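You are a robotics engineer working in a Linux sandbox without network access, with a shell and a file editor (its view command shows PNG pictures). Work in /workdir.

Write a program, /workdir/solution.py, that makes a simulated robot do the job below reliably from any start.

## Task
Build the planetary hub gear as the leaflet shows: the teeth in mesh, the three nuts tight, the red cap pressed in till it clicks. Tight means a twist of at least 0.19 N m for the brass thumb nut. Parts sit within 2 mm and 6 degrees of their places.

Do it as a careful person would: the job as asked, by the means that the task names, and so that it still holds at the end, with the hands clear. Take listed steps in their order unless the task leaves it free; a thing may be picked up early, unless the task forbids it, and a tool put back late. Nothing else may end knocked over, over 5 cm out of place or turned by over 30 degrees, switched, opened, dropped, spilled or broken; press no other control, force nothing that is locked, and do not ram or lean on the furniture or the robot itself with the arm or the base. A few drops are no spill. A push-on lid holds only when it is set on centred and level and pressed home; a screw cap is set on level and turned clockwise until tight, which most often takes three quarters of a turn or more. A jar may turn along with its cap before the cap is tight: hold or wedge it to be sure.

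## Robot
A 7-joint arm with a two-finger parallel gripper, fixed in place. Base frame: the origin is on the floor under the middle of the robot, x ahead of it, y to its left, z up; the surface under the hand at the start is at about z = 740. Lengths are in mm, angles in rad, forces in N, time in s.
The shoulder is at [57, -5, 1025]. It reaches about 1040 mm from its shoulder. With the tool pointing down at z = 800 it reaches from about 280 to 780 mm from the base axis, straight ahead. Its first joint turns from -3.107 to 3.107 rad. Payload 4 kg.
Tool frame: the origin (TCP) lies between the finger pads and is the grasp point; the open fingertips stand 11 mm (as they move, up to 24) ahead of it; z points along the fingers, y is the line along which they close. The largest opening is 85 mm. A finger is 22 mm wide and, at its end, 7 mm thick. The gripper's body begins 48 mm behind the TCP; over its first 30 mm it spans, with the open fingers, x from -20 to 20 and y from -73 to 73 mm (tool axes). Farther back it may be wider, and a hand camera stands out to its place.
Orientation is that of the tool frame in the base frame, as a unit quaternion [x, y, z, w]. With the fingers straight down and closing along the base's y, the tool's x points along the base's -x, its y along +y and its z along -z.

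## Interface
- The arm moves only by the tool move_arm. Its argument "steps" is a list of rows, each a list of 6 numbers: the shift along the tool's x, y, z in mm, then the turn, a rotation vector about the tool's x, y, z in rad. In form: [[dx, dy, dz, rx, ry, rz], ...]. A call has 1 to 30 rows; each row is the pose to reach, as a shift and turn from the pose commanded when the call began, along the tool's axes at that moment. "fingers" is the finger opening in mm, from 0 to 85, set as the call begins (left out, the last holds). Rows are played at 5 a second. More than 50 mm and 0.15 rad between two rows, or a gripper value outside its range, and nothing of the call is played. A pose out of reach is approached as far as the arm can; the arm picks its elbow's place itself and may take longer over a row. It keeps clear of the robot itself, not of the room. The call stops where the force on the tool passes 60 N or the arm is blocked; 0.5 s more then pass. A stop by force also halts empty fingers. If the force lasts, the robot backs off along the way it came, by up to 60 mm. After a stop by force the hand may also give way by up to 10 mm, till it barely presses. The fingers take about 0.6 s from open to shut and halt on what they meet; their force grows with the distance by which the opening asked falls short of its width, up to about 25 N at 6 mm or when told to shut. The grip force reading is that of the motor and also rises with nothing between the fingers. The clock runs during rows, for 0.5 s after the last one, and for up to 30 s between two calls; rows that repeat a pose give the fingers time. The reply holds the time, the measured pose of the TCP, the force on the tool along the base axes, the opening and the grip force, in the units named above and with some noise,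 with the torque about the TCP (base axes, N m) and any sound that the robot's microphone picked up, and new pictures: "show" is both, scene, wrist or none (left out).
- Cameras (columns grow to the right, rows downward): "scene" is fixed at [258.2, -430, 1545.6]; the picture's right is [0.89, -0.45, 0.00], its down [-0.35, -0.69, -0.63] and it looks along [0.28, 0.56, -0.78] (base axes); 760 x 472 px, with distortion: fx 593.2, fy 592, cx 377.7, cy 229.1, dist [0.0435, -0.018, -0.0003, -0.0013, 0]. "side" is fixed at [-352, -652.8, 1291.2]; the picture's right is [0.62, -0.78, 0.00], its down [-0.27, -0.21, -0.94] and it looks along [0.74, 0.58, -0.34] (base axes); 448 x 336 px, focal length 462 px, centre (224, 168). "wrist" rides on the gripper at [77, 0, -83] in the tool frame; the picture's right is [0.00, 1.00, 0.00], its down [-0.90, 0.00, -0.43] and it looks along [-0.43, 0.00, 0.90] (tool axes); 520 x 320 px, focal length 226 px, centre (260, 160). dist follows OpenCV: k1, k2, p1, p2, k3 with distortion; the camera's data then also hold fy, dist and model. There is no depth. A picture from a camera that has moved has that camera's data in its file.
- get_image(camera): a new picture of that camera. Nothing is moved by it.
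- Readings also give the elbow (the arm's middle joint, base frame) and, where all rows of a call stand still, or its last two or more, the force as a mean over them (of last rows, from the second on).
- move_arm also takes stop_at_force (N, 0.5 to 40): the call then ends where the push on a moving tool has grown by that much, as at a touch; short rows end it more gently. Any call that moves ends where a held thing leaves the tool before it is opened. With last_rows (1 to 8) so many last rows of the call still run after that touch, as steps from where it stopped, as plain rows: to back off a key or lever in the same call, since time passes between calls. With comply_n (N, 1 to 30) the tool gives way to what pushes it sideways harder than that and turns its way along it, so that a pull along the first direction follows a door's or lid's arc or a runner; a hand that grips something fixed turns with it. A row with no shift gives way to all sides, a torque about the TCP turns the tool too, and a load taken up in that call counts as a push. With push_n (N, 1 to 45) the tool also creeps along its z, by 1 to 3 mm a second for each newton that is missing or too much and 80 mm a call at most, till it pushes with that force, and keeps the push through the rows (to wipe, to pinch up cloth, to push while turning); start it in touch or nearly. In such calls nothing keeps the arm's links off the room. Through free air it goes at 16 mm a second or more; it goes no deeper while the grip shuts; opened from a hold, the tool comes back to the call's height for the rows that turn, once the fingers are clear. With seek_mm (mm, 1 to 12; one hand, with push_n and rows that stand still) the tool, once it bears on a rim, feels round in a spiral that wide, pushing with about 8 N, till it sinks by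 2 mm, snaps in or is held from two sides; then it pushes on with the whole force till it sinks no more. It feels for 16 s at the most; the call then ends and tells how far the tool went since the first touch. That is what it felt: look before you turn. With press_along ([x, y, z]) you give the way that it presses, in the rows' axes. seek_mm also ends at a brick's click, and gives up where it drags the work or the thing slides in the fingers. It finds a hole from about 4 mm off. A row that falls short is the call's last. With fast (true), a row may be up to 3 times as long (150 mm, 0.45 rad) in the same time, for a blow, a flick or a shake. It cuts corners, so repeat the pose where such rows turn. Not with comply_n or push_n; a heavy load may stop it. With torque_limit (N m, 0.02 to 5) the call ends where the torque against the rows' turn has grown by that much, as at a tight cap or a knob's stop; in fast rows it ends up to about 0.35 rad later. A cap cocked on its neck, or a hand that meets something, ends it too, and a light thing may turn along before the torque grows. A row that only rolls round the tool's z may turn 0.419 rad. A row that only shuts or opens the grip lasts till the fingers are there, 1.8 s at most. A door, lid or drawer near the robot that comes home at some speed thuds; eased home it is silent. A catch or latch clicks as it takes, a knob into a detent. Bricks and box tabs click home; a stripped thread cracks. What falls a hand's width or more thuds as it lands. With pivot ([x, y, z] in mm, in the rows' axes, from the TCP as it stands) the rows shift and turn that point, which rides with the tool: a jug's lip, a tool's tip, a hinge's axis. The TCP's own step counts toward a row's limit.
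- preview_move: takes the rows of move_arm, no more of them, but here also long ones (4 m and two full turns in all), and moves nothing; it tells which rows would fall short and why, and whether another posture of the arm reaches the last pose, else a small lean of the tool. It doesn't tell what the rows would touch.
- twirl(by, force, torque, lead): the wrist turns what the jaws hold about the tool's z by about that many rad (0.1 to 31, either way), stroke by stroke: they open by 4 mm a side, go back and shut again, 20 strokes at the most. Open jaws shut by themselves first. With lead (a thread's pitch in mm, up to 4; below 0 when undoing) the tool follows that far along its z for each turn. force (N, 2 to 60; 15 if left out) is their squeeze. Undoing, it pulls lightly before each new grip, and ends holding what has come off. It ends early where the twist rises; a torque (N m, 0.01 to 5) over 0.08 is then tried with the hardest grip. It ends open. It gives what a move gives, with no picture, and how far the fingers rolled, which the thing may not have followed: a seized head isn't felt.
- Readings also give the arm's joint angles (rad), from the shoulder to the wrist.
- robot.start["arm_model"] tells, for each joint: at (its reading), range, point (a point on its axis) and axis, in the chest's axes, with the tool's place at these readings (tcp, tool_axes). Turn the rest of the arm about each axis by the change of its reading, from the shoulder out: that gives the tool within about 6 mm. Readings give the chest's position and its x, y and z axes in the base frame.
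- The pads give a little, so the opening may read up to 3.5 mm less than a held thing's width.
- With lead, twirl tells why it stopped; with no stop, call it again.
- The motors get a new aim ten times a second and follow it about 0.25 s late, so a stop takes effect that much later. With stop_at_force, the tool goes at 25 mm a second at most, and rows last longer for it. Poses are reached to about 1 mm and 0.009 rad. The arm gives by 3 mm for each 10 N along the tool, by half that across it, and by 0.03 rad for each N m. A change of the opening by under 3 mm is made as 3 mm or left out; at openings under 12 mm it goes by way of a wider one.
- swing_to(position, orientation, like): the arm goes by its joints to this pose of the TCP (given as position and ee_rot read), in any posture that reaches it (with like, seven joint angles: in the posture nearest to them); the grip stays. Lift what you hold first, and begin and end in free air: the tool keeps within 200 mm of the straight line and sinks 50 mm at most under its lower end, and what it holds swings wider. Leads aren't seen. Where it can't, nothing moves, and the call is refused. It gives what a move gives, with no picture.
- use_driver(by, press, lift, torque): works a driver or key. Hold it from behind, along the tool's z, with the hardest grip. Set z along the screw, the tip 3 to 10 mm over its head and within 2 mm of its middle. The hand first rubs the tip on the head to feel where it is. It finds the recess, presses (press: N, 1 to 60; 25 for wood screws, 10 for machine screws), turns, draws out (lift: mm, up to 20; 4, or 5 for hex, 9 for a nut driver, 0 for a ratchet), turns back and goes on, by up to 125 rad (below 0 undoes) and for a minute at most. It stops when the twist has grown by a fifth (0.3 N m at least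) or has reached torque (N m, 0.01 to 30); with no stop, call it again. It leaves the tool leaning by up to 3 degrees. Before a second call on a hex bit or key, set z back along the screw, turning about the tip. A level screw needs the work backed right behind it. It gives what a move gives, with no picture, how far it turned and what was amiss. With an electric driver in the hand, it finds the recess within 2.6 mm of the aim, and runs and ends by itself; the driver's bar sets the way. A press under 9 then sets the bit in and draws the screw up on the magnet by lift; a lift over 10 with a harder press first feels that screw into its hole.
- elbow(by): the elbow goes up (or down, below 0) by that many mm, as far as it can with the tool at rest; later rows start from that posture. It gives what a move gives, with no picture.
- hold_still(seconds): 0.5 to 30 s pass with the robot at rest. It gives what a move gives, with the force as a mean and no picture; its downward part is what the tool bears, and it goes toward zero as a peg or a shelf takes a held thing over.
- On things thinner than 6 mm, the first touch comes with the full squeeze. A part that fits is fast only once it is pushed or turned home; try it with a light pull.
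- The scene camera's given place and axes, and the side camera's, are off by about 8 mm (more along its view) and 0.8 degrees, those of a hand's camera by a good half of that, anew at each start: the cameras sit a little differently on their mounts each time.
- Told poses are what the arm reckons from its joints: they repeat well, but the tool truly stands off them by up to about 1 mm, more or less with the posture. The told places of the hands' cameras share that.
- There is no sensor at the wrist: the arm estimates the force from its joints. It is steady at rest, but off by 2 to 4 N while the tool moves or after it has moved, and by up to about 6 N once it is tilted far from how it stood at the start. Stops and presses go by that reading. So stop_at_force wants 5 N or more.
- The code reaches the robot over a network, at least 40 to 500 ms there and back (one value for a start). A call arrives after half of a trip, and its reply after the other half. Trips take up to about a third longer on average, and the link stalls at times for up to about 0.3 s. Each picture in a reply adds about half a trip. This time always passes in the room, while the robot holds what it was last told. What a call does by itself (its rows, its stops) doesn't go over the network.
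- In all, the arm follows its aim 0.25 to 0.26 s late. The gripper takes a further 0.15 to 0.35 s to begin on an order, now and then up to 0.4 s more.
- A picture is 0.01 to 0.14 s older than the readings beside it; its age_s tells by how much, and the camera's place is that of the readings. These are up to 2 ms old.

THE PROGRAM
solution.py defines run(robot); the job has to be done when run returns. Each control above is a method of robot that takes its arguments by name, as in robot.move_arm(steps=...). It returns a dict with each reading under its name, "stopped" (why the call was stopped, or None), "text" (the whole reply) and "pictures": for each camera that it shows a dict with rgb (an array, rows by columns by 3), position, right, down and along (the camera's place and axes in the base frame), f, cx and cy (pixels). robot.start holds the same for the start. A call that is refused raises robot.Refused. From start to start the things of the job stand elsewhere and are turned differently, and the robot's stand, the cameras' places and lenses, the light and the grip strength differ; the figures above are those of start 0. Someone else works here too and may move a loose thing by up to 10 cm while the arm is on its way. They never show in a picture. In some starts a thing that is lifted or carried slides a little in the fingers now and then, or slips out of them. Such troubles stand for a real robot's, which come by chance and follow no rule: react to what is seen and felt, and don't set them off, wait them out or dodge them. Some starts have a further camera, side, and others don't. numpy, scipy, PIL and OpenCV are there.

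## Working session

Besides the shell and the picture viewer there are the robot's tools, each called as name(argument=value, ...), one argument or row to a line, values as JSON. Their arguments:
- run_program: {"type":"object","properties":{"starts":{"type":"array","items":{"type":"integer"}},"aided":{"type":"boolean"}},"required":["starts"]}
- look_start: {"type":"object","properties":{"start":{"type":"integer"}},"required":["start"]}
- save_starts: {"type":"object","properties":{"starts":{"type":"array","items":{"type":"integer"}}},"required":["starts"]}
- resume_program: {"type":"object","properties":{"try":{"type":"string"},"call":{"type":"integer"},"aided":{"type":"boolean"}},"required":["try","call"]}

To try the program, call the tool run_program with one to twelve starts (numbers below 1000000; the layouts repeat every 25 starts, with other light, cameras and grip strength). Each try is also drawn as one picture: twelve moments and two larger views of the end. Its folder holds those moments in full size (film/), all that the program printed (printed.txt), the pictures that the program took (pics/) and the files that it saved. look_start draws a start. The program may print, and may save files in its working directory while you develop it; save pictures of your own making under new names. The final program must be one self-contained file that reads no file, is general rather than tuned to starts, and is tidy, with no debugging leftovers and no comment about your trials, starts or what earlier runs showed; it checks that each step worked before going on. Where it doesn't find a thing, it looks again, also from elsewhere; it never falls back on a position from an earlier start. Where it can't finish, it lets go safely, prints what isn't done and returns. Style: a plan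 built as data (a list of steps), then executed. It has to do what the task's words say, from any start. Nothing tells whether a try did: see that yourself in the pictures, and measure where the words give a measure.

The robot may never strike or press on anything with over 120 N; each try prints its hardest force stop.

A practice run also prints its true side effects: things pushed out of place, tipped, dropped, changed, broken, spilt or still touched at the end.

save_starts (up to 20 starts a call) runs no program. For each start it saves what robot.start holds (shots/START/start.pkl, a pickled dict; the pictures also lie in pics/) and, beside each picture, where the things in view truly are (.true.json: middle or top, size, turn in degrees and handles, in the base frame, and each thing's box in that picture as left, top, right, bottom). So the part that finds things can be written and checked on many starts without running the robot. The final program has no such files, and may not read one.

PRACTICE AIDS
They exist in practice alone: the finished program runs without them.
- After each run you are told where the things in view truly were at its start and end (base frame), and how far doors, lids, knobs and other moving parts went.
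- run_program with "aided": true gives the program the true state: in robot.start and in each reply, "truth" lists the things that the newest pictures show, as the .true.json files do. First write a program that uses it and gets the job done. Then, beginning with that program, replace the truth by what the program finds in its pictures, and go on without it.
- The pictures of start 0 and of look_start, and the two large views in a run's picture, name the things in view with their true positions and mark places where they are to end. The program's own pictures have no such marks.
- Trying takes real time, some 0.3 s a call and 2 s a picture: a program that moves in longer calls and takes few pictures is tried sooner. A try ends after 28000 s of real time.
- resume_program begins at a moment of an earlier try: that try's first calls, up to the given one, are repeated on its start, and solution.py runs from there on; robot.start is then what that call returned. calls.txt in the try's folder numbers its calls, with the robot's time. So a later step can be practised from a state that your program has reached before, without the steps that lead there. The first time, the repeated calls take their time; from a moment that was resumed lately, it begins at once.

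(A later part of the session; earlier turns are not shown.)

```bash
cd /workdir; cat src/d_parts.py src/e_scene.py
```

```text
# ---------------------------------------------------------------- the parts

@dataclass
class Kind:
    """A kind of part. Heights count from its underside; `rest` and `seat` from the bench to its underside."""
    profile: list       # cylinders (radius, from, to) along its axis
    bore: float
    colour: str
    width: float        # between the jaws
    grip_z: float       # of the fingertips
    seat: float         # in the build
    rims: list
    rest: float = 0.0   # where it is laid out
    teeth: int = 0
    tooth_radii: tuple = ()
    tooth_z: float = 0.0

    def __post_init__(self):
        self.radius, self.height = max(self.profile)[0], self.profile[-1][2]
        self.flat, self.heavy = self.radius > self.height, self.radius > 40
        self.reach = LOADED_REACH if self.heavy else WRIST_REACH
        self.least_upright = 0.8 if self.heavy else -0.01 if len(self.profile) == 1 else -1.0

    def depth(self, upright):
        """How far it reaches below its middle; `upright` is the upward part of its axis."""
        aslant = np.sqrt(max(0.0, 1 - upright ** 2))
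        return max(radius * aslant - (z - self.height / 2) * upright for radius, *ends in self.profile for z in ends)

    def solids(self, xy, base):
        return [(*xy, radius, base + top) for radius, _, top in self.profile]

    def fit(self, view, xy, base, reach):
        """Its pose near a place, and the share of its rims that agrees. A washer may glare white."""
        glaring = [[replace(rim, layer="grey") for rim in self.rims]] if self is WASHER else []
        return max((fit_rims(view, rims, xy, base, reach) for rims in [self.rims, *glaring]), key=lambda fit: fit[1])

    def phase(self, view, xy, base):
        """The turn of its teeth and how clearly they show."""
        return tooth_phase(view, xy, base + self.tooth_z, self.tooth_radii, self.teeth) if self.teeth else (0.0, 1.0)


def thrice(rim, distance, angle):
    return [replace(rim, offset=(distance, angle + k * THIRD)) for k in range(3)]


def raised(rim, by):
    return replace(rim, z=rim.z + by)


DECK = Rim(DECK_R, DECK_Z, "grey", 1)
POST = Rim(POST_R, POST_Z, "grey", 1)
HOLES = thrice(Rim(HOLE_R, FLOOR_Z, "grey", -1), HOLE_CIRCLE, 0.0)
STUDS = thrice(Rim(STUD_R, STUD_Z, "grey", 1), STUD_CIRCLE, THIRD / 2)
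COVER_HOLES = (thrice(Rim(5.5, 5, "blue", -1), HOLE_CIRCLE, 0.0)
               + thrice(Rim(3.6, 5, "blue", -1), STUD_CIRCLE, THIRD / 2))

CARRIER = Kind([(70, 0, DECK_Z), (49.5, DECK_Z, FLOOR_Z), (5, FLOOR_Z, POST_Z)], 0, "steel", 10, 20, 0, [DECK])
RING = Kind([(62, 0, 19)], 52, "black", 12, 1.2, DECK_Z,
            [Rim(62, 19, "grey", -1, facing=-1), Rim(62, 0, "grey", -1, facing=1)],
            teeth=42, tooth_radii=(52.5, 55), tooth_z=19)
PIN = Kind([(5, 0, 44)], 0, "gleam", 10, 31, 3.3, [Rim(3.5, 44, "grey", 1)], rest=4)
WASHER = Kind([(13, 0, 2)], 5.6, "yellow", 25.5, -2.5, FLOOR_Z, [Rim(12.8, 2, "warm", 1), Rim(5.6, 2, "warm", -1)], rest=15)
PLANET = Kind([(20.3, 0, 14), (10, 14, 24)], 5.3, "gleam", 20, 16, 17, [Rim(5.35, 24, "grey", -1)],
              teeth=15, tooth_radii=(16.5, 18.5), tooth_z=14)
SUN = Kind([(16.5, 0, 14), (9.3, 14, 24)], 5.3, "yellow", 18.5, 16, 17, [Rim(5.35, 24, "grey", -1)],
           teeth=12, tooth_radii=(13, 15), tooth_z=14)
COVER = Kind([(47, 0, 5), (17.5, 5, 18)], 10, "blue", 35, 7, 42.5, [Rim(47.2, 5, "blue", 1)])
NUT = Kind([(7, 0, 12), (12.3, 12, 22)], 2.8, "yellow", 24.3, 14, 48.0, [Rim(3.1, 22, "grey", -1), Rim(12, 22, "warm", 1)])
CAP = Kind([(10.5, 0, 6), (15, 6, 14.5), (12.5, 14.5, 18)], 0, "red", 29.7, 9, 54.5, [Rim(14.3, 14, "red", 1)])
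KINDS = {"carrier": CARRIER, "ring": RING, "pin": PIN, "washer": WASHER, "planet": PLANET, "sun": SUN,
         "cover": COVER, "nut": NUT, "cap": CAP}

RING_WALL_R = 55.6          # the middle of the ring's wall
NUT_LEAD = 1.0              # of its thread
NUT_TIPS = 63.5             # fingertips that turn a nut pass over the cover's boss
NUT_TWIST = 0.4             # N m at the wrist that end a stroke: well over the 0.19 asked and the reading's noise


@dataclass(eq=False)
class Thing:
    """A loose part; `xy` is under its middle and `base` is the height of its lowest point."""
    name: str
    xy: np.ndarray
    base: float
    score: float = 9.0
    laid_out: bool = False      # seen standing where it was laid out
    axis: np.ndarray = field(default_factory=UP.copy)       # None while it is not known how it lies
    turn: float = 0.0
    measured: bool = False

    @property
    def kind(self):
        return KINDS[self.name]

    def stands(self):
        return self.axis is not None and self.axis[2] == 1

    def middle(self, floor):
        return np.r_[self.xy, floor + self.base + self.kind.depth(self.axis[2])]

    def solids(self):
        kind = self.kind
        if self.stands():
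            return kind.solids(self.xy, self.base)
        return [(*self.xy, np.hypot(kind.radius, kind.height / 2), self.base + max(kind.height, min(2 * kind.radius, 40)))]

    def surface(self, floor):
        """Points all over its mantle."""
        kind = self.kind
        return self.middle(floor) + np.vstack([(z - kind.height / 2) * self.axis + radius * spokes(self.axis, 48)
                                               for radius, low, high in kind.profile for z in np.linspace(low, high, 15)])

    def settle(self, middle, axis, floor):
        """Takes on a fitted pose, rounded to standing or lying where it is close to that."""
        self.xy, self.axis, self.base = middle[:2], axis, middle[2] - floor - self.kind.depth(axis[2])
        if self.base < 3.5:
            self.base = 0.0
            if abs(axis[2]) < 0.26:
                self.axis = np.r_[axis[:2] / norm(axis[:2]), 0.0]
        if abs(axis[2]) > (0.95 if self.base == 0 and not self.kind.flat else 0.99):
            self.axis = UP * np.sign(axis[2])


# ---------------------------------------------------------------- the bench

CELL = 5.0
XS, YS = np.arange(150.0, 1100, CELL), np.arange(-450.0, 900, CELL)
CELLS = np.stack(np.meshgrid(XS, YS, indexing="ij"), -1)


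def read_cells(layer, xy):
    return map_coordinates(np.float32(layer), np.moveaxis((xy - CELLS[0, 0]) / CELL, -1, 0), order=1)


class Scene:
    """What is known of the bench and of the things on it."""

    def __init__(self):
        self.floor, self.hue = 740.0, np.zeros(2)
        self.bare, self.usable = np.zeros((2, *CELLS.shape[:2]), bool)
        self.leaflet = np.zeros((0, 4))
        self.things, self.stands, self.rack_angle = [], [], np.pi / 2
        self.carrier, self.built = None, []

    def seat(self, name, index=0):
        """Where the axis of a part belongs."""
        if name in ("pin", "washer", "planet") and index < 3:
            return HOLES[index].centre(self.carrier)
        return STUDS[index].centre(self.carrier) if name == "nut" else self.carrier[:2].copy()

    def build_solids(self):
        if self.carrier is None:
            return []
        solids = CARRIER.solids(self.carrier[:2], 0)
        solids += [(*stud.centre(self.carrier), *size) for stud in STUDS for size in ((PILLAR_R, PILLAR_Z), (3, STUD_Z))]
        for name, index in self.built:
            if name == "ring":
                solids += [(x, y, 6, top) for x, y, top in circle(self.carrier, RING_WALL_R, RING.seat + RING.height, 40)]
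            else:
                solids += KINDS[name].solids(self.seat(name, index), KINDS[name].seat)
        return solids

    def solids(self, without=None):
        """Upright cylinders (x, y, radius, top) for the build, the stands and the loose parts."""
        loose = [solid for thing in self.things if thing is not without for solid in thing.solids()]
        return np.reshape(self.build_solids() + self.stands + loose, (-1, 4)) + self.floor * np.array([0, 0, 0, 1])

    def obstacles(self, without=None, over=0.0):
        """The leaflet, and the solids that stand out over a height."""
        solids = self.solids(without)
        return np.vstack([self.leaflet, solids[solids[:, 3] > self.floor + over + 3]])

    def room(self, xy):
        """How far it is from some points to anything but bare bench."""
        return read_cells(CELL * distance_transform_edt(self.bare), xy)

    def bench_top(self):
        """The cells that lie well inside the outline of the bare bench."""
        outlines = cv2.findContours(np.uint8(self.bare), cv2.RETR_EXTERNAL, cv2.CHAIN_APPROX_SIMPLE)[0]
        inside = cv2.fillConvexPoly(np.zeros(self.bare.shape, np.uint8), cv2.convexHull(max(outlines, key=cv2.contourArea)), 1)
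        return cv2.erode(inside, np.ones((9, 9)), borderValue=0) > 0

    def mark(self, xy, radius, bare):
        self.bare[norm(CELLS - xy) < radius] = bare

    def easy_spots(self):
        spots = CELLS[::4, ::4].reshape(-1, 2)
        return spots[abs(norm(spots - SHOULDER[:2]) - 510) < 125]

    def detour(self, start, end, radius):
        """The point by way of which a part is carried over the most bare bench."""
        vias = np.vstack([(start + end) / 2, self.easy_spots()])
        shares, costs = np.linspace(0, 1, 30)[:, None, None], 0
        for point in (start, end):
            crowded = np.clip(1 - (self.room(point + shares * (vias - point)) - radius) / 30, 0, 1).mean(0)
            costs = costs + norm(vias - point) * (1 + 3 * crowded)
        return vias[costs.argmin()]

    def map_bench(self, views):
        """Notes where the bench is bare, where the leaflet stands, and where the hand can get at things."""
        self.hue = bench_colour(views)
        bare, leaflet = np.zeros((2, *CELLS.shape[:2]), bool)
        for view in views:
            layers = colour_layers(view, self.hue)
            paper = leaflet_mask(view, layers, self.floor)
            plain = cv2.erode(layers["bench"] * view.open * (1 - paper), np.ones((3, 3)))
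            plain, paper = view.from_above([plain, paper], self.floor, XS, YS)
            bare |= plain > 0.5
            leaflet |= paper > 0.5
        leaflet &= ~bare
        hidden = np.maximum.accumulate(leaflet, 0)
        behind = np.cumsum(hidden, 0) * CELL
        columns = np.dstack([CELLS, np.full_like(behind, 15), self.floor + np.minimum(3 * behind + 45, 300)])
        self.bare, self.leaflet = bare, columns[::4, ::4][(leaflet & (behind < 140))[::4, ::4]]
        self.usable = (CELL * distance_transform_edt(~hidden) > 15) & (norm(CELLS - SHOULDER[:2]) < 1000)

    def take_stock(self, views, names, sought=None):
        """Notes the upright loose parts that the views show, and their stands. In doubt a part is the one sought or the sun."""
        self.things = [t for t in self.things if not t.laid_out and t.score > 1]
        for view in views:
            for score, name, xy in spot_parts(view, self.hue, self.floor, names):
                on_carrier = self.carrier is not None and norm(xy - self.carrier[:2]) < CARRIER.radius
                if on_carrier or not read_cells(self.usable, xy[None]):
                    continue
                score += 0.7 * (name in (sought, "sun") and score > 1.5)
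                rivals = [t for t in self.things if norm(t.xy - xy) < max(20, KINDS[name].radius / 2)]
                if not rivals or score > max(t.score for t in rivals):
                    self.things = [t for t in self.things if t not in rivals]
                    self.things.append(Thing(name, xy, KINDS[name].rest, score, laid_out=True))
        washers, pins = ([t.xy for t in self.things if t.name == name and t.laid_out] for name in ("washer", "pin"))
        pairs = [complex(*(a - b)) ** 2 for a in washers for b in washers if abs(norm(a - b) - WASHER_PITCH) < 5]
        if pairs:
            self.rack_angle = np.angle(sum(pairs)) / 2
        self.stands += [(*xy, RACK_WIDTH / 2, RACK_HEIGHT) for xy in washers]
        self.stands += [(*xy, PIN_PITCH / 2, BLOCK_HEIGHT) for xy in pins]
        trace("stock", *[f"{t.name}{t.score:.1f}@{t.xy[0]:.0f},{t.xy[1]:.0f}" for t in self.things])

    def strays(self, views, name):
        """Places where a part may have fallen: where its colour shows unexplained, and on the build and the stands."""
        shown, coloured = np.sum([view.from_above([view.open, view.open * colour_layers(view, self.hue)[KINDS[name].colour]],
                                                  self.floor + 5, XS, YS) for view in views], 0)
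        share = coloured / (shown + 0.5)
        for x, y, radius, _ in self.solids():
            share[norm(CELLS - (x, y)) < radius + 10] = 0
        share = cv2.GaussianBlur(share * self.bench_top() * self.usable, (0, 0), 1.2)
        peaks = (share == cv2.dilate(share, np.ones((13, 13)))) & (share > 0.08)
        trace("strays", *[f"{s:.2f}@{x:.0f},{y:.0f}" for (x, y), s in zip(CELLS[peaks], share[peaks])])
        places = sorted(zip(share[peaks], CELLS[peaks]), key=lambda place: -place[0])[:4] + [(0.05, self.carrier[:2])]
        for stand in self.stands:
            if all(norm(xy - stand[:2]) > 60 for _, xy in places):
                places.append((0.0, np.array(stand[:2])))
        return [Thing(name, xy, 0.0, score, axis=None) for score, xy in places]
```

```bash
cd /workdir; cat src/c_arm.py src/z_dev.py tmp/dev_inject.py tmp/dev_short.py tmp/dev_seed.py
```

```text
# ---------------------------------------------------------------- moving

SHOULDER = np.array([60.0, 0.0, 1025.0])
CAMERA = np.array([77.0, 0.0, -83.0])       # in the tool's axes
WRIST_BACK = 310.0
WRIST_REACH, LOADED_REACH = 722.0, 700.0    # from the shoulder; the second with a heavy part
FINGER_HALF_WIDTH = 11.0
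GIVE = 0.3                                  # mm for each N along the tool


def attitude(yaw, lean=0.0):
    """The tool's axes with the camera towards `yaw` and the fingers leaning that way from straight down."""
    return Rotation.from_euler("ZY", [yaw, -lean]).as_matrix() @ np.diag([1.0, -1.0, -1.0])


def bearing(xy):
    return np.arctan2(xy[1] - SHOULDER[1], xy[0] - SHOULDER[0])


def tip_length(gap):
    return np.interp(gap, [20, 26, 40, 60, 85], [24.1, 23.8, 22.5, 18.8, 10.8])


@dataclass
class Pose:
    place: np.ndarray
    yaw: float
    lean: float = 0.0

    def axes(self):
        return attitude(self.yaw, self.lean)

    def shifted(self, shift):
        return Pose(self.place + shift, self.yaw, self.lean)

    def at_height(self, z):
        return Pose(np.r_[self.place[:2], z], self.yaw, self.lean)

    def way_to(self, end, step=45.0, eased=False):
        """Poses on the straight way to `end`, a row apart."""
        rows = max(norm(end.place - self.place) / step, np.hypot(end.yaw - self.yaw, end.lean - self.lean) / 0.13)
        count = int(np.ceil(max(rows, 1)))
        shares = np.arange(1, count + 1) / count
        if eased and rows > 0.2:
            shares = np.r_[shares[:-1], 1 - 0.25 / count, 1]
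        return [Pose(self.place + (end.place - self.place) * s, self.yaw + (end.yaw - self.yaw) * s,
                     self.lean + (end.lean - self.lean) * s) for s in shares]

    def stretch(self):
        return norm(self.place - WRIST_BACK * self.axes()[:, 2] - SHOULDER)

    def in_reach(self, reach=WRIST_REACH):
        heading = bearing(self.place)
        inward = -np.sin(self.lean) * np.cos(self.yaw - heading)
        return 300 < self.stretch() < reach and abs(self.yaw - heading) < 2.5 and inward < 0.4

    def drawn_back(self, radius=np.inf, reach=WRIST_REACH):
        """The pose moved towards the shoulder until it is in reach and no farther out than `radius`."""
        out = self.place[:2] - SHOULDER[:2]
        pose = self.shifted(np.r_[out * (min(1.0, radius / norm(out)) - 1), 0])
        while pose.stretch() > reach:
            pose = pose.shifted(np.r_[-2 * out / norm(out), 0])
        return pose

    def tips(self, gap):
        """The height of the fingers' lowest corner."""
        return self.place[2] - tip_length(gap) * np.cos(self.lean) - FINGER_HALF_WIDTH * abs(np.sin(self.lean))

    def hand(self, gap):
        """Upright cylinders (x, y, radius, bottom) that cover the hand."""
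        spheres = hand_spheres(gap)
        middles = spheres[:, :3] @ self.axes().T + self.place
        return np.c_[middles[:, :2], spheres[:, 3], middles[:, 2] - spheres[:, 3]]


def way_along(route, step, eased=False):
    return [pose for start, end in zip(route, route[1:]) for pose in start.way_to(end, step, eased)]


def hand_spheres(gap):
    """Spheres (x, y, z, radius) in the tool's axes that cover the hand."""
    tip, half = tip_length(gap), gap / 2
    spheres = [(83, 0, -96, 26), (-48, 0, -130, 25), (0, 0, -110, 45), (0, 0, -180, 47), (0, 0, -250, 47)]
    for side in (-1, 1):
        spheres += [(62, 28 * side, -150, 28), (0, 45 * side, -62, 28), (0, (half + 16) * side, tip - 50, 18)]
        spheres += [(x, (half + thick) * side, tip - back, thick)
                    for x in (-7.5, 0, 7.5) for back, thick in ((3.5, 3.5), (14, 4.5), (28, 6))]
    return np.array(spheres)


def clearance(poses, gap, obstacles):
    """How far the hand stays from some upright cylinders (x, y, radius, top)."""
    hand = np.vstack([pose.hand(gap) for pose in poses])
    near = obstacles[norm(obstacles[:, None, :2] - [pose.place[:2] for pose in poses]).min(1) < 330]
    aside = norm(hand[:, None, :2] - near[:, :2]) - near[:, 2] - hand[:, 2:3]
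    return np.maximum(aside, hand[:, 3:] - near[:, 3]).min(initial=200)


class Arm:
    """Moves the tool to poses in the base frame and keeps the latest readings.

    Rows count from the commanded pose, which no reading tells: the tool only stands near it.
    So it is reckoned from the rows that were sent and drawn slowly towards the readings.
    """

    def __init__(self, robot):
        self.robot = robot
        self.mount = np.zeros(6)
        self.sounds = []
        self.note(robot.start)

    def note(self, reply, aim=None):
        """Takes in a reply; `aim` is the pose that was commanded, if it is known."""
        self.reply, self.gap = reply, reply["finger_gap"]
        self.place, self.axes = np.array(reply["position"], float), Rotation.from_quat(reply["ee_rot"]).as_matrix()
        if reply.get("heard"):
            self.sounds.append(str(reply["heard"]))
        if aim is None:
            yaw = np.arctan2(self.axes[0, 1], -self.axes[1, 1])
            near = bearing(self.place) + 1.3 * reply["joint angles"][6]
            self.pose = Pose(self.place, near + wrap(yaw - near), np.arcsin(self.axes[2, 0]))
            self.aim_place, self.aim_axes, self.readings = self.place, self.axes, 1
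            return
        miss, twist = self.place - aim.place, Rotation.from_matrix(self.axes @ aim.axes().T).as_rotvec()
        self.readings += 1
        gain = max(1 / self.readings, 0.2) * (norm(miss) < 2.0 and norm(twist) < 0.02)
        self.pose, self.aim_place = aim, aim.place + gain * miss
        self.aim_axes = Rotation.from_rotvec(gain * twist).as_matrix() @ aim.axes()

    def send(self, poses, **options):
        """Plays poses as rows. Returns why the arm stopped early, or None."""
        for first in range(0, len(poses), 22):
            chunk = poses[first:first + 22]
            rows = [[*self.aim_axes.T @ (p.place - self.aim_place),
                     *Rotation.from_matrix(self.aim_axes.T @ p.axes()).as_rotvec()] for p in chunk]
            reply = self.robot.move_arm(steps=np.round(rows, 4).tolist(), **options)
            self.note(reply, None if reply["stopped"] else chunk[-1])
            if reply["stopped"]:
                return reply["stopped"]
        return None

    def stay(self, **options):
        """A row that leaves the commanded pose as it is."""
        kept = self.aim_place, self.aim_axes, self.readings
        self.note(self.robot.move_arm(steps=[[0.0] * 6], **options), self.pose)
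        self.aim_place, self.aim_axes, self.readings = kept

    def go(self, *route, step=45.0, eased=True, **options):
        """Straight moves through free air, from pose to pose."""
        way, end = way_along([self.pose, *route], step, eased), route[-1]
        for _ in range(3):
            stopped = self.send(way, **options)
            if stopped:
                raise Trouble(f"a move ended early ({stopped})")
            if norm(self.place - end.place) > 2.0:
                self.stay()
            if norm(self.place - end.place) <= 2.0 and norm(self.axes - end.axes(), None) < 0.04:
                return
            if norm(self.reply["contact_force"]) > 18:
                raise Trouble("something is in the hand's way")
            trace("reaim", (self.place - end.place).round(1), round(norm(self.axes - end.axes(), None), 3), self.reply["contact_force"])
            self.note(self.reply)
            way = self.pose.way_to(end, 10.0)
        raise Trouble("the hand does not get to its place")

    def feel(self, z, force=6.0, step=1.5):
        """Goes straight down or up to a height, unless something bears first. Returns whether it did."""
        start = self.pose
        stopped = self.send(start.way_to(start.at_height(z), step), stop_at_force=force)
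        if stopped:
            self.note(self.reply, start.at_height(self.place[2]))
        return "force" in (stopped or "")

    def roll(self, by, step=0.41, wait=0, **options):
        """Turns the upright tool about its axis, anticlockwise from above. Returns whether it was stopped."""
        count = int(np.clip(np.ceil(abs(by) / step), 1, 30 - wait))
        rows = [[0.0] * 6] * wait + [[0, 0, 0, 0, 0, -by * (k + 1) / count] for k in range(count)]
        start = self.pose
        reply = self.robot.move_arm(steps=rows, **options)
        self.note(reply, None if reply["stopped"] or "push_n" in options else Pose(start.place, start.yaw + by))
        return bool(reply["stopped"])

    def seek(self, force, width):
        """Feels round for an opening under the held part, then takes the push off again."""
        down = np.round(-self.axes[2], 3).tolist()
        self.note(self.robot.move_arm(steps=[[0.0] * 6], push_n=force, seek_mm=width, press_along=down))
        trace("seek", self.place, self.reply["contact_force"], self.reply["text"].split("chest axes")[-1][60:])
        self.ease_off(force)

    def ease_off(self, force):
        """Draws the commanded pose back by as much as the arm gives under a push."""
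        self.note(self.robot.move_arm(steps=[[*GIVE * force * self.axes[2], 0, 0, 0]]))

    def look(self, **options):
        self.stay(show="wrist", **options)
        view = View(self.reply["pictures"]["wrist"], self.mount)
        tip, half = tip_length(self.gap), self.gap / 2
        for side in (-1, 1):
            for xs, ys, zs in (((-12, 12), (half - 1, half + 11), (tip + 1.5, tip - 40)),
                               ((-19, 19), (12, half + 35), (tip - 36, -60))):
                view.hide(np.array([(x, side * y, z) for x in xs for y in ys for z in zs]) @ self.axes.T + self.place)
        return view

    def wrist_flipped(self):
        """Whether the wrist is bent backwards, which leaves an upright tool too little roll one way."""
        return self.reply["joint angles"][5] < 0

    def unfold(self, end):
        """Swings to a pose with the elbow up and the last joint in the middle of its range."""
        heading = bearing(end.place)
        like = [heading, 0.15, 0.0, 1.9, 0.0, 0.9, end.yaw - heading]
        orientation = Rotation.from_matrix(end.axes()).as_quat().tolist()
        self.note(self.robot.swing_to(position=end.place.tolist(), orientation=orientation, like=like))




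# ---- development harness
import pickle as _pk, traceback as _tb, copy as _cp, time as _tm
_LOG, _LINES, _run, _N, _JOB, _STATES, _RESUME, _T, _KEPT, _HOOKS = [], [], run, [0], [], {}, [], [0.0], [], []
_NAMES = {"pin": "planet pin", "washer": "bronze thrust washer", "planet": "planet gear", "sun": "sun gear", "nut": "brass thumb nut",
          "cap": "cap", "cover": "blue carrier cover", "ring": "black ring gear", "carrier": "planet carrier"}
np.set_printoptions(suppress=True, linewidth=200)
def _truth(job, name, xy):
    t = [x for x in job.arm.reply.get("truth", []) if x["name"].endswith(_NAMES[name])]
    t = min(t, key=lambda x: norm(np.array(x["centre"][:2]) - xy[:2])) if t else None
    return t and ((np.array(t["centre"]) - [0, 0, 740]).tolist(), t.get("tilt"), t.get("yaw"))
def _plain(views): return [dict(rgb=np.uint8(v.rgb), open=v.open, place=v.place, axes=v.axes, focal=v.focal, centre=v.centre) for v in views]
def _keep(job, thing, views, solids, middle, before=()):
    t = _truth(job, thing.name, middle)
    _KEPT.append(dict(name=thing.name, near=thing.xy, solids=solids, floor=job.floor, hue=job.hue, truth=t, call=_N[0], mount=job.arm.mount,
                      carrier=job.carrier, views=_plain(views), before=_plain(before)))
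    return t
def trace(*a):
    if a[0] == "JOB":
        job = a[1]; _JOB[:] = a[1:]
        if _RESUME:
            st = _pk.loads(_RESUME[0]); job.arm.mount = st.pop("mount"); del a[2][:len(a[2]) - st.pop("left")]
            st["things"] = [Thing(**t) for t in st["things"]]; st["failed_grips"] = [Pose(**p) for p in st["failed_grips"]]
            job.__dict__.update(st)
        return
    if a[0] == "STEP" and _JOB:
        job = _JOB[0]
        st = {k: v for k, v in job.__dict__.items() if k not in ("arm", "held", "build_pictures")}
        st["things"] = [dict(t.__dict__) for t in job.things]; st["failed_grips"] = [dict(p.__dict__) for p in job.failed_grips]
        st["mount"], st["left"] = job.arm.mount, len(_JOB[1])
        _STATES[_N[0]] = _pk.dumps(st)
        a = a + ("t", _T[0], "cpu", round(_tm.process_time(), 1))
    line = f"[{_N[0]}] " + " ".join(str(x) for x in a).replace("\n", " | ")
    _LINES.append(line); _LOG.append(("trace", line, None))
class _Spy:
    def __init__(s, r): s._r = r
    def call(s, k, **kw):
        rep = getattr(s._r, k)(**kw); _N[0] += 1; _T[0] = rep.get("t", _T[0])
        _LOG.append((k, {a: (b if a != "steps" else (len(b), b[-1])) for a, b in kw.items()}, rep))
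        if rep.get("heard"): trace("SOUND", rep["heard"])
        if rep.get("stopped") and ("left the tool" in rep["stopped"] or not {"stop_at_force", "torque_limit"} & set(kw)): trace("STOPPED", rep["stopped"][:150], rep["position"])
        return rep
    def __getattr__(s, k):
        v = getattr(s._r, k)
        if k in ("start", "Refused") or not callable(v): return v
        def f(**kw):
            for hook in _HOOKS:
                rep = hook(s, k, kw)
                if rep: return rep
            return s.call(k, **kw)
        return f
def print(*a): _LINES.append("PRINT " + " ".join(map(str, a)))
def run(robot):
    import builtins
    try:
        _run(_Spy(robot))
    except Exception:
        trace("CRASH", _tb.format_exc()[-900:])
    finally:
        _pk.dump(_LOG, open("log.pkl", "wb")); _pk.dump(_STATES, open("states.pkl", "wb")); _pk.dump(_KEPT, open("kept.pkl", "wb"))
        open("trace.txt", "w").write("\n".join(_LINES) + "\n")
        builtins.print([l[:60] for l in _LINES if "STEP" in l][-1:], sum("TROUBLE" in l for l in _LINES), "troubles", _LINES[-1][:80])

_RNG, _DROPS = [], []
def _inject(spy, k, kw):
    """Lets a carried part go, as a slip would."""
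    job = _JOB[0]
    if not _RNG: _RNG.append(np.random.default_rng(int(abs(spy._r.start["position"][0] * 10 + spy._r.start["position"][1] * 1000)) + _SEED))
    rng, held = _RNG[0], job.held
    if k != "move_arm" or not held or set(kw) - {"steps"} or len(kw["steps"]) < 3 or len(_DROPS) >= _MAXDROPS: return None
    rows = kw["steps"]
    if rng.random() > _RATE.get(held.thing.name, 0) * len(rows) / 30 or _DROPS.count(held.thing.name) >= 2: return None
    cut = int(rng.integers(1, len(rows)))
    spy.call(k, steps=rows[:cut])
    r0 = Rotation.from_rotvec(rows[cut - 1][3:])
    rest = [[*r0.inv().apply(np.array(r[:3]) - rows[cut - 1][:3]), *(r0.inv() * Rotation.from_rotvec(r[3:])).as_rotvec()] for r in rows[cut:cut + 3]]
    toss = rng.random() < _TOSS and not held.thing.kind.heavy
    if toss:
        way = rng.choice([-1, 1]) if abs(job.arm.pose.lean) < 0.1 else np.sign(job.arm.pose.lean)
        spy.call(k, steps=[[0, 0, -4 * j, 0, way * 0.13 * j, 0] for j in range(1, 6)])
        rest = [[0.0] * 6] * 3
    spy.call(k, steps=np.round(rest, 4).tolist(), fingers=held.grip.width + 14)
    if toss:
        spy.call(k, steps=[[0, 0, 0, 0, -way * 0.13 * j, 0] for j in range(1, 6)])
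    rep = dict(spy.call(k, steps=[[0.0] * 6], fingers=0))
    _DROPS.append(held.thing.name); trace("INJECTED", held.thing.name, toss, rep["position"], rep["finger_gap"])
    rep["stopped"] = "stopped in row 1: the held thing left the tool"
    return rep
_HOOKS.append(_inject)
_SEED, _MAXDROPS, _TOSS = 0, 6, 0.4
_RATE = dict(ring=0.3, pin=0.3, washer=0.2, planet=0.25, sun=0.6, cover=0.4, nut=0.9, cap=0.8)

PLAN[:] = [s for s in PLAN if not s.text.startswith("tighten")]
ATTEMPTS = 12
_SEED, _MAXDROPS, _TOSS = 21, 5, 0.15; _RATE.update(ring=0.2, pin=0.25, washer=0.15, planet=0.3, sun=0.5, cover=0.3, nut=0.35, cap=0.6)
```

```bash
cd /workdir; for s in 50 52 53; do echo "=== $s"; grep -nE "STEP|INJECTED|TROUBLE|STOPPED|CHANGED|LOCATE|grip |lowered|seat " runs/021_start$s/trace.txt | awk '/slip washer 1/{f=1} f' | head -48 | cut -c1-210; done
```

```text
=== 50
44:[165] STEP slip washer 1 on t 286.1 cpu 6.8
46:[170] grip washer [-7.7  -0.22 20.89] 26.0 43.6 [2.8, -0.9, 0.5] -0.02 0.6 0.6
47:[174] INJECTED washer False [489.3, 38.5, 804.5] 0.0
48:[174] TROUBLE a move ended early (stopped in row 1: the held thing left the tool)
50:[176] STEP slip washer 1 on t 301.2 cpu 6.8
52:[187] LOCATE washer 2.19 [505.  22.] [504.2  -3.3   1. ] [0. 0. 1.] ([505.0, -3.0, 1.0], 0, -92.0)
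54:[193] grip washer [-10.48  -0.84  23.86] 24.9 43.7 [-0.5, -1.8, 9.7] 0.26 0.45 0.45
55:[195] STOPPED stopped in row 5: the held thing left the tool; the commanded pose is now the measured one [493.9, 55.1, 823.6]
56:[195] TROUBLE a move ended early (stopped in row 5: the held thing left the tool; the commanded pose is now the measured one)
58:[197] STEP slip washer 1 on t 333.8 cpu 8.0
59:[206] LOCATE washer 2.19 [498.  36.] [495.8  34.3   1. ] [0. 0. 1.] ([496.0, 34.0, 1.0], 0, -81.0)
61:[212] STOPPED stopped in row 1: the held thing left the tool; the commanded pose is now the measured one [496.5, 32.5, 768.2]
62:[212] grip washer [-10.08  -0.27  25.82] 0.0 33.2 [0.8, -1.5, 1.6] 1.56 0.45 0.45
63:[213] TROUBLE the fingers missed the washer
65:[214] STEP slip washer 1 on t 363.2 cpu 9.1
68:[222] grip washer [-9.06 -0.14 24.42] 24.9 35.0 [-1.9, -1.7, 11.4] 1.82 0.45 0.45
69:[226] INJECTED washer False [503.1, 84.2, 833.2] 0.0
70:[226] TROUBLE a move ended early (stopped in row 1: the held thing left the tool)
72:[228] STEP slip washer 1 on t 386.5 cpu 9.3
73:[234] LOCATE washer 2.13 [503.  66.] [479.   37.3   1. ] [0. 0. 1.] ([480.0, 37.0, 1.0], 180, -8.0)
74:[240] LOCATE washer 2.2 [479.  37.] [479.   37.8   1. ] [0. 0. 1.] ([480.0, 37.0, 1.0], 180, -8.0)
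76:[246] grip washer [-9.94  0.26 24.33] 24.9 43.4 [-0.7, -1.6, 13.0] 1.04 0.6 0.6
77:[248] STOPPED stopped in row 5: the held thing left the tool; the commanded pose is now the measured one [502.2, 115.4, 832.5]
78:[248] TROUBLE a move ended early (stopped in row 5: the held thing left the tool; the commanded pose is now the measured one)
80:[250] STEP slip washer 1 on t 421.6 cpu 11.6
81:[259] LOCATE washer 0.62 [500. 100.] [447.  124.   25.5] [-0.85 -0.17  0.5 ] ([508.0, 19.0, 1.0], 180, 153.0)
82:[265] LOCATE washer 0.48 [447. 124.] [457.1  97.9  26.5] [-0.74 -0.52  0.42] ([508.0, 19.0, 1.0], 180, 153.0)
86:[291] grip washer [-8.96  0.19 21.09] 26.0 44.1 [-0.1, -0.7, 0.3] -0.11 0.3 0.3
88:[297] lowered washer -1.72 [-0.22  0.19] [1.0, -0.3, 0.4]
90:[301] seat washer 0 [0.43 0.13] 0.85 1.0
91:[301] STEP slip washer 2 on t 501.8 cpu 16.1
93:[306] grip washer [-0.41  0.13 20.4 ] 26.0 43.8 [2.2, -0.2, 1.3] 0.17 0.0 0.0
95:[312] lowered washer -1.25 [-0.13  0.1 ] [2.4, 0.0, 0.7]
97:[316] seat washer 1 [ 0.   -0.47] 0.73 1.0
98:[316] STEP slip washer 3 on t 526.5 cpu 16.3
100:[321] grip washer [-9.65 -0.2  21.08] 26.0 43.8 [2.9, -0.7, 0.3] 0.08 0.3 0.3
102:[327] lowered washer -2.02 [-0.38 -0.29] [1.2, -1.4, 1.0]
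104:[331] seat washer 2 [0.07 0.19] 0.82 1.0
105:[331] STEP slip washer 4 on t 551.3 cpu 16.5
108:[358] LOCATE washer 2.19 [505.  20.] [507.3  19.3   1. ] [0. 0. 1.] ([508.0, 19.0, 1.0], 180, 153.0)
110:[364] grip washer [-8.46 -1.92 24.8 ] 0.0 33.7 [3.3, -0.5, 10.2] 2.08 0.45 0.45
111:[365] STOPPED stopped in row 1: the force on the tool passed its limit at 60 N (the readings are from after the stop); the commanded pose is now the measured one [508.7, 18.3, 768.1]
112:[365] TROUBLE the fingers missed the washer
114:[366] STEP slip washer 4 on t 607.6 cpu 19.7
116:[372] grip washer [-8.76 -0.2  24.78] 24.9 43.4 [1.5, -2.3, 8.6] 2.34 0.45 0.45
117:[374] STOPPED stopped in row 18: the held thing left the tool; the commanded pose is now the measured one [481.5, 125.3, 833.0]
118:[374] TROUBLE a move ended early (stopped in row 18: the held thing left the tool; the commanded pose is now the measured one)
120:[376] STEP slip washer 4 on t 626.3 cpu 19.9
=== 52
45:[142] STEP slip washer 1 on t 255.5 cpu 5.9
47:[147] grip washer [ 0.46 -0.06 20.4 ] 25.9 37.9 [0.6, -0.3, 1.6] -0.11 0.0 0.0
48:[151] INJECTED washer False [409.8, 128.5, 830.1] 0.0
49:[151] TROUBLE a move ended early (stopped in row 1: the held thing left the tool)
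51:[153] STEP slip washer 1 on t 272.1 cpu 6.0
52:[159] LOCATE washer 2.19 [425. 116.] [431.2  65.1   1. ] [0. 0. 1.] ([431.0, 66.0, 1.0], 0, -75.0)
53:[165] LOCATE washer 2.2 [431.  65.] [430.7  65.3   1. ] [-0.09  0.    1.  ] ([431.0, 66.0, 1.0], 0, -75.0)
55:[171] STOPPED stopped in row 1: the held thing left the tool; the commanded pose is now the measured one [431.3, 63.2, 767.7]
56:[171] grip washer [-9.57 -0.85 25.62] 0.0 30.5 [0.0, -0.1, 4.6] 1.04 0.45 0.45
57:[172] TROUBLE the fingers missed the washer
59:[173] STEP slip washer 1 on t 304.0 cpu 8.1
62:[181] grip washer [-9.41 -0.12 24.36] 24.8 38.0 [0.7, 1.0, 15.0] 1.3 0.45 0.45
64:[186] STOPPED stopped in row 2: the held thing left the tool; the commanded pose is now the measured one [441.5, 195.3, 833.1]
65:[186] TROUBLE a move ended early (stopped in row 2: the held thing left the tool; the commanded pose is now the measured one)
67:[188] STEP slip washer 1 on t 324.8 cpu 8.3
69:[190] seat washer 0 [-3.02  2.62] 0.23 1.0
71:[192] seat washer 0 [3.7  3.45] 0.18 1.0
73:[194] seat washer 0 [-2.56  3.46] 0.15 1.0
74:[200] LOCATE washer 1.79 [442. 176.] [438.6 173.2  17. ] [0. 0. 1.] None
76:[204] TROUBLE the fingers met something on the way to the washer
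78:[205] STEP slip washer 1 on t 352.1 cpu 9.7
80:[209] STOPPED stopped in row 1: the held thing left the tool; the commanded pose is now the measured one [437.0, 171.3, 801.5]
82:[211] TROUBLE something is in the hand's way
84:[212] STOPPED stopped in row 4: the held thing left the tool; the commanded pose is now the measured one [441.7, 172.1, 805.5]
85:[212] STEP slip washer 1 on t 363.9 cpu 9.8
93:[245] grip washer [-0.1 -0.1 20.4] 25.9 37.6 [0.2, 2.0, 1.3] -0.21 0.0 0.0
95:[251] lowered washer -1.9 [0.48 0.24] [0.2, 1.5, 0.0]
97:[255] seat washer 0 [-0.69 -0.29] 0.76 1.0
98:[255] STEP slip washer 2 on t 432.2 cpu 12.2
100:[260] grip washer [-9.18  0.11 21.14] 25.9 37.6 [1.4, 1.5, 2.5] 0.04 0.3 0.3
102:[266] lowered washer -1.42 [-0.24 -0.57] [1.0, 1.8, 1.1]
104:[270] seat washer 1 [-0.34  0.05] 0.78 1.0
105:[270] STEP slip washer 3 on t 458.0 cpu 12.4
107:[275] grip washer [-9.45 -0.04 20.83] 25.9 38.0 [0.3, 0.8, 1.8] -0.04 0.3 0.3
109:[281] lowered washer -1.93 [ 0.59 -0.12] [0.2, 2.0, -0.1]
111:[285] seat washer 2 [-0.24 -0.34] 0.78 1.0
112:[285] STEP slip washer 4 on t 482.4 cpu 12.6
115:[312] LOCATE washer 1.7 [ 525. -100.] [ 514.3 -139.6   21. ] [0. 0. 1.] ([432.0, 140.0, 16.0], 0, -101.0)
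116:[318] LOCATE washer 1.72 [ 514. -140.] [ 514.3 -139.6   21. ] [0. 0. 1.] ([432.0, 140.0, 16.0], 0, -101.0)
118:[323] grip washer [-6.75 -0.44 17.95] 24.3 37.5 [0.2, 0.9, 1.3] 0.0 0.45 0.45
119:[327] INJECTED washer False [435.2, 51.5, 797.2] 0.0
120:[327] TROUBLE a move ended early (stopped in row 1: the held thing left the tool)
122:[329] STEP slip washer 4 on t 550.2 cpu 16.8
123:[338] LOCATE washer 1.7 [445.  33.] [442.8 -11.4  17.5] [0.44 0.24 0.87] ([432.0, 140.0, 16.0], 0, -101.0)
124:[344] LOCATE washer 1.7 [443. -11.] [442.8 -12.1  18.5] [ 0.41 -0.09  0.91] ([432.0, 140.0, 16.0], 0, -101.0)
125:[347] grip washer [-6.23 -0.4  18.11] 24.8 37.9 [-0.2, 1.3, 0.4] -0.78 0.45 0.82
128:[355] TROUBLE something is in the hand's way
132:[364] STEP slip washer 4 on t 607.1 cpu 19.0
=== 53
40:[128] STEP slip washer 1 on t 245.4 cpu 6.1
42:[133] grip washer [-8.88  0.21 20.7 ] 25.8 28.8 [-0.3, 1.0, 0.0] -0.34 0.45 0.45
44:[139] lowered washer -1.52 [0.43 0.28] [0.8, 0.7, -1.6]
46:[143] seat washer 0 [ 0.26 -0.06] 0.77 1.0
47:[143] STEP slip washer 2 on t 272.7 cpu 6.3
49:[148] grip washer [-8.09  0.47 21.52] 25.8 29.0 [-0.7, 1.3, -0.6] -0.44 0.45 0.45
51:[157] INJECTED washer True [627.1, 222.3, 848.4] 0.0
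52:[157] TROUBLE a move ended early (stopped in row 1: the held thing left the tool)
54:[159] STEP slip washer 2 on t 298.9 cpu 6.5
56:[161] seat washer 1 [-0.16  0.38] 0.25 1.0
58:[163] seat washer 1 [-3.52  4.13] 0.27 1.0
60:[165] seat washer 1 [ 0.01 -0.19] 0.22 1.0
61:[171] LOCATE washer 1.76 [612. 212.] [626.9 249.5  17. ] [0.15 0.08 0.98] ([627.0, 249.0, 16.0], 180, -14.0)
62:[177] LOCATE washer 1.71 [627. 250.] [626.9 249.5  17. ] [0. 0. 1.] ([627.0, 249.0, 16.0], 180, -14.0)
64:[181] TROUBLE something is in the hand's way
66:[182] STEP slip washer 2 on t 335.8 cpu 8.8
69:[188] TROUBLE something is in the hand's way
71:[189] STEP slip washer 2 on t 345.7 cpu 9.0
74:[195] TROUBLE the fingers met something on the way to the washer
76:[196] STEP slip washer 2 on t 361.9 cpu 9.1
80:[223] TROUBLE the fingers met something on the way to the washer
82:[224] STEP slip washer 2 on t 423.6 cpu 11.5
86:[249] TROUBLE the fingers met something on the way to the washer
88:[250] STEP slip washer 2 on t 475.3 cpu 13.9
92:[275] TROUBLE something is in the hand's way
94:[276] STEP slip washer 2 on t 520.9 cpu 16.1
98:[301] TROUBLE something is in the hand's way
100:[302] STEP slip washer 2 on t 566.5 cpu 18.4
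102:[307] grip washer [-0.33  0.08 20.  ] 25.8 28.9 [0.0, 1.7, -0.6] -0.25 0.0 0.0
104:[313] lowered washer -2.02 [ 0.1 -0.1] [1.3, 0.8, -0.4]
106:[317] seat washer 1 [-0.59 -0.21] 0.77 1.0
107:[317] STEP slip washer 3 on t 593.9 cpu 18.6
109:[322] grip washer [-0.19 -0.16 19.6 ] 25.8 29.2 [-1.1, 1.0, -0.4] -0.14 0.0 0.0
111:[328] lowered washer -1.6 [-0.01  0.37] [0.8, -0.1, -0.7]
113:[332] seat washer 2 [ 0.43 -0.28] 0.8 1.0
114:[332] STEP slip washer 4 on t 621.2 cpu 18.8
119:[359] TROUBLE something is in the hand's way
121:[360] STEP slip washer 4 on t 666.5 cpu 21.3
126:[388] TROUBLE the fingers met something on the way to the washer
128:[389] STEP slip washer 4 on t 723.1 cpu 23.8
132:[416] TROUBLE the fingers met something on the way to the washer
134:[417] STEP slip washer 4 on t 783.1 cpu 26.2
139:[444] TROUBLE something is in the hand's way
141:[445] STEP slip washer 4 on t 831.3 cpu 28.6
146:[474] TROUBLE the fingers met something on the way to the washer
148:[475] STEP slip washer 4 on t 894.1 cpu 31.2
153:[502] TROUBLE something is in the hand's way
155:[503] STEP slip washer 4 on t 944.1 cpu 33.5
```

```bash
cd /workdir; ls -t tmp/*.py | head -70 | tr '\n' ' '; echo; grep -l -i washer tmp/dev*.py; for f in $(grep -l -i "pinch" tmp/dev*.py); do echo "## $f"; cat $f; done | head -120
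```

```text
tmp/dev_seed.py tmp/dev_short.py tmp/g1.py tmp/sv.py tmp/cov.py tmp/ed.py tmp/sv3.py tmp/sv2.py tmp/meas.py tmp/m2.py tmp/m1.py tmp/slips2.py tmp/p5.py tmp/p4.py tmp/p3.py tmp/dev_pinch2.py tmp/cal4.py tmp/mock.py tmp/p2.py tmp/x7.py tmp/x6.py tmp/x5.py tmp/x4.py tmp/x3.py tmp/x2.py tmp/kept.py tmp/kv.py tmp/slips.py tmp/x1.py tmp/replay.py tmp/cal3.py tmp/dev_inject.py tmp/dev_nut3.py tmp/a6.py tmp/a5.py tmp/a4.py tmp/dev_nut2.py tmp/t_out.py tmp/dev_resume.py tmp/dev_nut.py tmp/mkfall.py tmp/dev_pinch.py tmp/dev_drop.py tmp/dev_ring.py tmp/a3.py tmp/a2.py tmp/a1.py tmp/dev_cap.py tmp/L.py tmp/cap.py tmp/t1.py tmp/side.py tmp/col.py tmp/cal2.py tmp/cal1.py tmp/ld.py tmp/geo.py 
tmp/dev_drop.py
tmp/dev_inject.py
tmp/dev_pinch.py
tmp/dev_pinch2.py
tmp/dev_seed.py
## tmp/dev_drop.py

_NAMES = {"pin": "planet pin", "washer": "washer", "planet": "planet gear", "sun": "sun gear", "nut": "nut", "cap": "cap", "cover": "cover", "ring": "ring"}
def _near(job, name, xy):
    t = [x for x in job.arm.reply.get("truth", []) if _NAMES[name] in x["name"] and "rack" not in x["name"] and "block" not in x["name"]]
    t = [x for x in t if not any(norm(np.array(x["centre"][:2]) - o.xy) < 6 for o in job.things if o.kind == name)]
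    return min(t, key=lambda x: norm(np.array(x["centre"][:2]) - xy)) if t else None
def _drop_exp(job, _):
    arm = job.arm
    rng = np.random.default_rng(int(job.carrier[0] * 10))
    order = ["washer"] * 3 + ["pin"] * 2 + ["planet", "sun", "cap", "nut", "nut", "planet", "sun", "cap", "nut", "planet", "sun", "cap"]
    for name in order:
        job.things = [t for t in job.things if Pose(np.r_[t.xy, job.floor + 70], bearing(t.xy)).in_reach() or t.kind not in ("planet", "sun", "nut", "cap", "washer", "pin")]
        if not [t for t in job.things if t.kind == name and t.score > 1.45]:
            continue
        try:
            job.pick(name)
        except Trouble as e:
            trace("TROUBLE", name, e); job.held = None; continue
        kind, origin = KINDS[name], job.held.thing.xy
        h, v = [(10, 24), (10, 45), (30, 24), (30, 45), (70, 45), (0, 0)][rng.integers(6)]
        if h:
            spot = job.free_spot(40, origin)
            yaw = bearing(spot)
            u = polar(1, rng.uniform(0, 7))
            run = v * 1.0
            try:
                job.travel(job.hold_pose(spot - u * run, h + 25 * 0, yaw))
            except Trouble as e:
                trace("TROUBLE", name, e); job.held = None; continue
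            end = job.hold_pose(spot + u * run, h, yaw)
            arm.send(arm.pose.way_to(end, v * 1.001), fingers=kind.width + 20)
        else:
            spot = origin
            arm.stay(fingers=kind.width + 20)
        job.held = None
        arm.go(arm.pose.at_height(job.floor + 130).drawn_back(), fingers=40)
        job.travel(job.eye_pose(spot, bearing(spot), 0, 130, 30), fingers=0)
        arm.look()
        t = _near(job, name, spot)
        trace("DROP", name, h, v, spot.round(), t and (t["centre"], t.get("tilt"), t.get("yaw")))
        if not t:
            continue
        xy = np.array(t["centre"][:2])
        if t.get("tilt", 0) < 3 and name != "pin" and (name != "washer" or t["centre"][2] > 750):
            job.things.append(Thing(name, xy, 1.5 if name != "washer" else 0.1, kind.rest))
            continue
        for turn, lean, tips, back in ((0, 0, 60, 55), (1.3, 0, 60, 15), (-1.3, 0, 60, 15)):
            try:
                job.travel(job.eye_pose(xy, bearing(xy) + turn, lean, tips, back)); arm.look()
            except Trouble as e:
                trace("TROUBLE", e)
            trace("VIEW", name, xy)
        if name == "washer" and t["centre"][2] < 743:
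            thing = Thing("washer", xy, 1, 0.0)
            job.travel(job.eye_pose(xy, bearing(xy), 0, 30, 55), fingers=32)
            ok = job.measure(arm.look(), thing)
            job.touch(thing.xy, bearing(xy), job.floor, 32)
            z = arm.place[2] - job.floor
            arm.stay(fingers=0); g = arm.gap
            arm.send(arm.pose.way_to(arm.pose.shifted([0, 0, 20]), 5.0)); arm.look()
            trace("PINCH", ok, round(z, 1), g, arm.gap, _near(job, name, xy) and (_near(job, name, xy)["centre"], _near(job, name, xy).get("tilt")))
            arm.send(arm.pose.way_to(arm.pose.shifted([0, 0, -18]), 10.0)); arm.stay(fingers=34)
        job.things.append(Thing("cap", xy, 0.0, 6.0))
PLAN[1:] = [Step("ring", 0, _drop_exp)] + [Step(k, 0, lambda job, i: None) for k in ("pin", "washer", "planet", "sun", "cover", "nut", "cap")]
## tmp/dev_pinch.py

def _run(robot):
    arm = Arm(robot); floor = 739.7
    def where():
        t = [x for x in arm.reply["truth"] if "washer" in x["name"] and "rack" not in x["name"]]
        t = min(t, key=lambda x: norm(np.array(x["centre"][:2]) - [653, 22]))
        return np.array(t["centre"]), t.get("tilt")
    for press, gap, lean in ((0, 24.5, 0), (8, 24.5, 0), (8, 22.5, 0), (16, 24.5, 0), (16, 0, 0), (4, 24.5, 0.3), (10, 24.5, 0.3), (10, 0, 0.3), (4, 24.5, 0.7), (8, 22, 0.7)):
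        arm.look()
        xy = where()[0][:2]
        ax = attitude(0.0, lean)
        corner = np.r_[xy - polar(11 * max(0.0, 1 - lean / 0.3), 0.0), floor]
        pose = Pose(corner + 11 * ax[:, 0] - tip_length(30) * ax[:, 2], 0.0, lean)
        arm.go(pose.shifted([0, 0, 5]), fingers=30)
        arm.feel(pose.place[2] - 5, 6.0, 1.0)
        z0 = arm.place[2] - pose.place[2]
        if press: arm.send([arm.pose.shifted([0, 0, -GIVE * press])])
        f0 = arm.reply["contact_force"][2]
        arm.stay(fingers=gap)
        z1, g1, gf = arm.place[2] - pose.place[2], arm.gap, arm.reply["gripper_force"]
        arm.send(arm.pose.way_to(pose.shifted([0, 0, 15]), 4.0)); arm.look()
        g2, w2 = arm.gap, where()
        arm.stay(fingers=0); arm.look()
        trace("PINCH", press, gap, lean, "z", round(z0, 1), round(z1, 1), "f", f0, "gap", g1, gf, g2, w2, "shut", arm.gap, where())
        arm.send(arm.pose.way_to(pose.shifted([0, 0, 4]), 4.0)); arm.stay(fingers=32)
        arm.go(Pose(np.r_[xy - [40, 0], floor + 60], 0.0))
## tmp/dev_pinch2.py

def _run(robot):
    job = Job(robot); trace("JOB", job, [])
    arm = job.arm
    rng = np.random.default_rng(7 + int(abs(robot.start["position"][0] * 10 + robot.start["position"][1] * 1000)))
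    job.place_carrier(0)
    job.pick("washer"); job.put_down()
    home = job.things[-1].xy.copy()
    def where(xy):
        t = [x for x in arm.reply["truth"] if x["name"].endswith("thrust washer")]
        t = min(t, key=lambda x: norm(np.array(x["centre"][:2]) - xy))
        return np.array(t["centre"]), t.get("tilt")
    xy = home
    for trial in range(30):
        try:
            lean = rng.choice([0.3, 0.45, 0.6]); press = rng.choice([6, 16, 30]); close = rng.choice([0, 21.5, 24.0]); opening = rng.choice([28.5, 32])
            back = rng.choice([1.0, 2.0, 3.0]); slow = rng.choice([0, 1])
            ax = None
            for off in (rng.uniform(-0.3, 0.3), 0.7, -0.7, 1.1, -1.1, 1.5):
                yaw = bearing(xy) + off
                ax = attitude(yaw, lean)
                if Pose(np.r_[xy, job.floor + 25], yaw, lean).stretch() > 325: break
            job.things = [t for t in job.things if norm(t.xy - xy) > 40]
            job.travel(job.eye_pose(xy, yaw, lean, 22), fingers=opening)
            view = arm.look()
            true = where(xy)[0]
            pose, share = fit_rims(view, WASHER.rims, true[:2], job.floor, 4.0)
```

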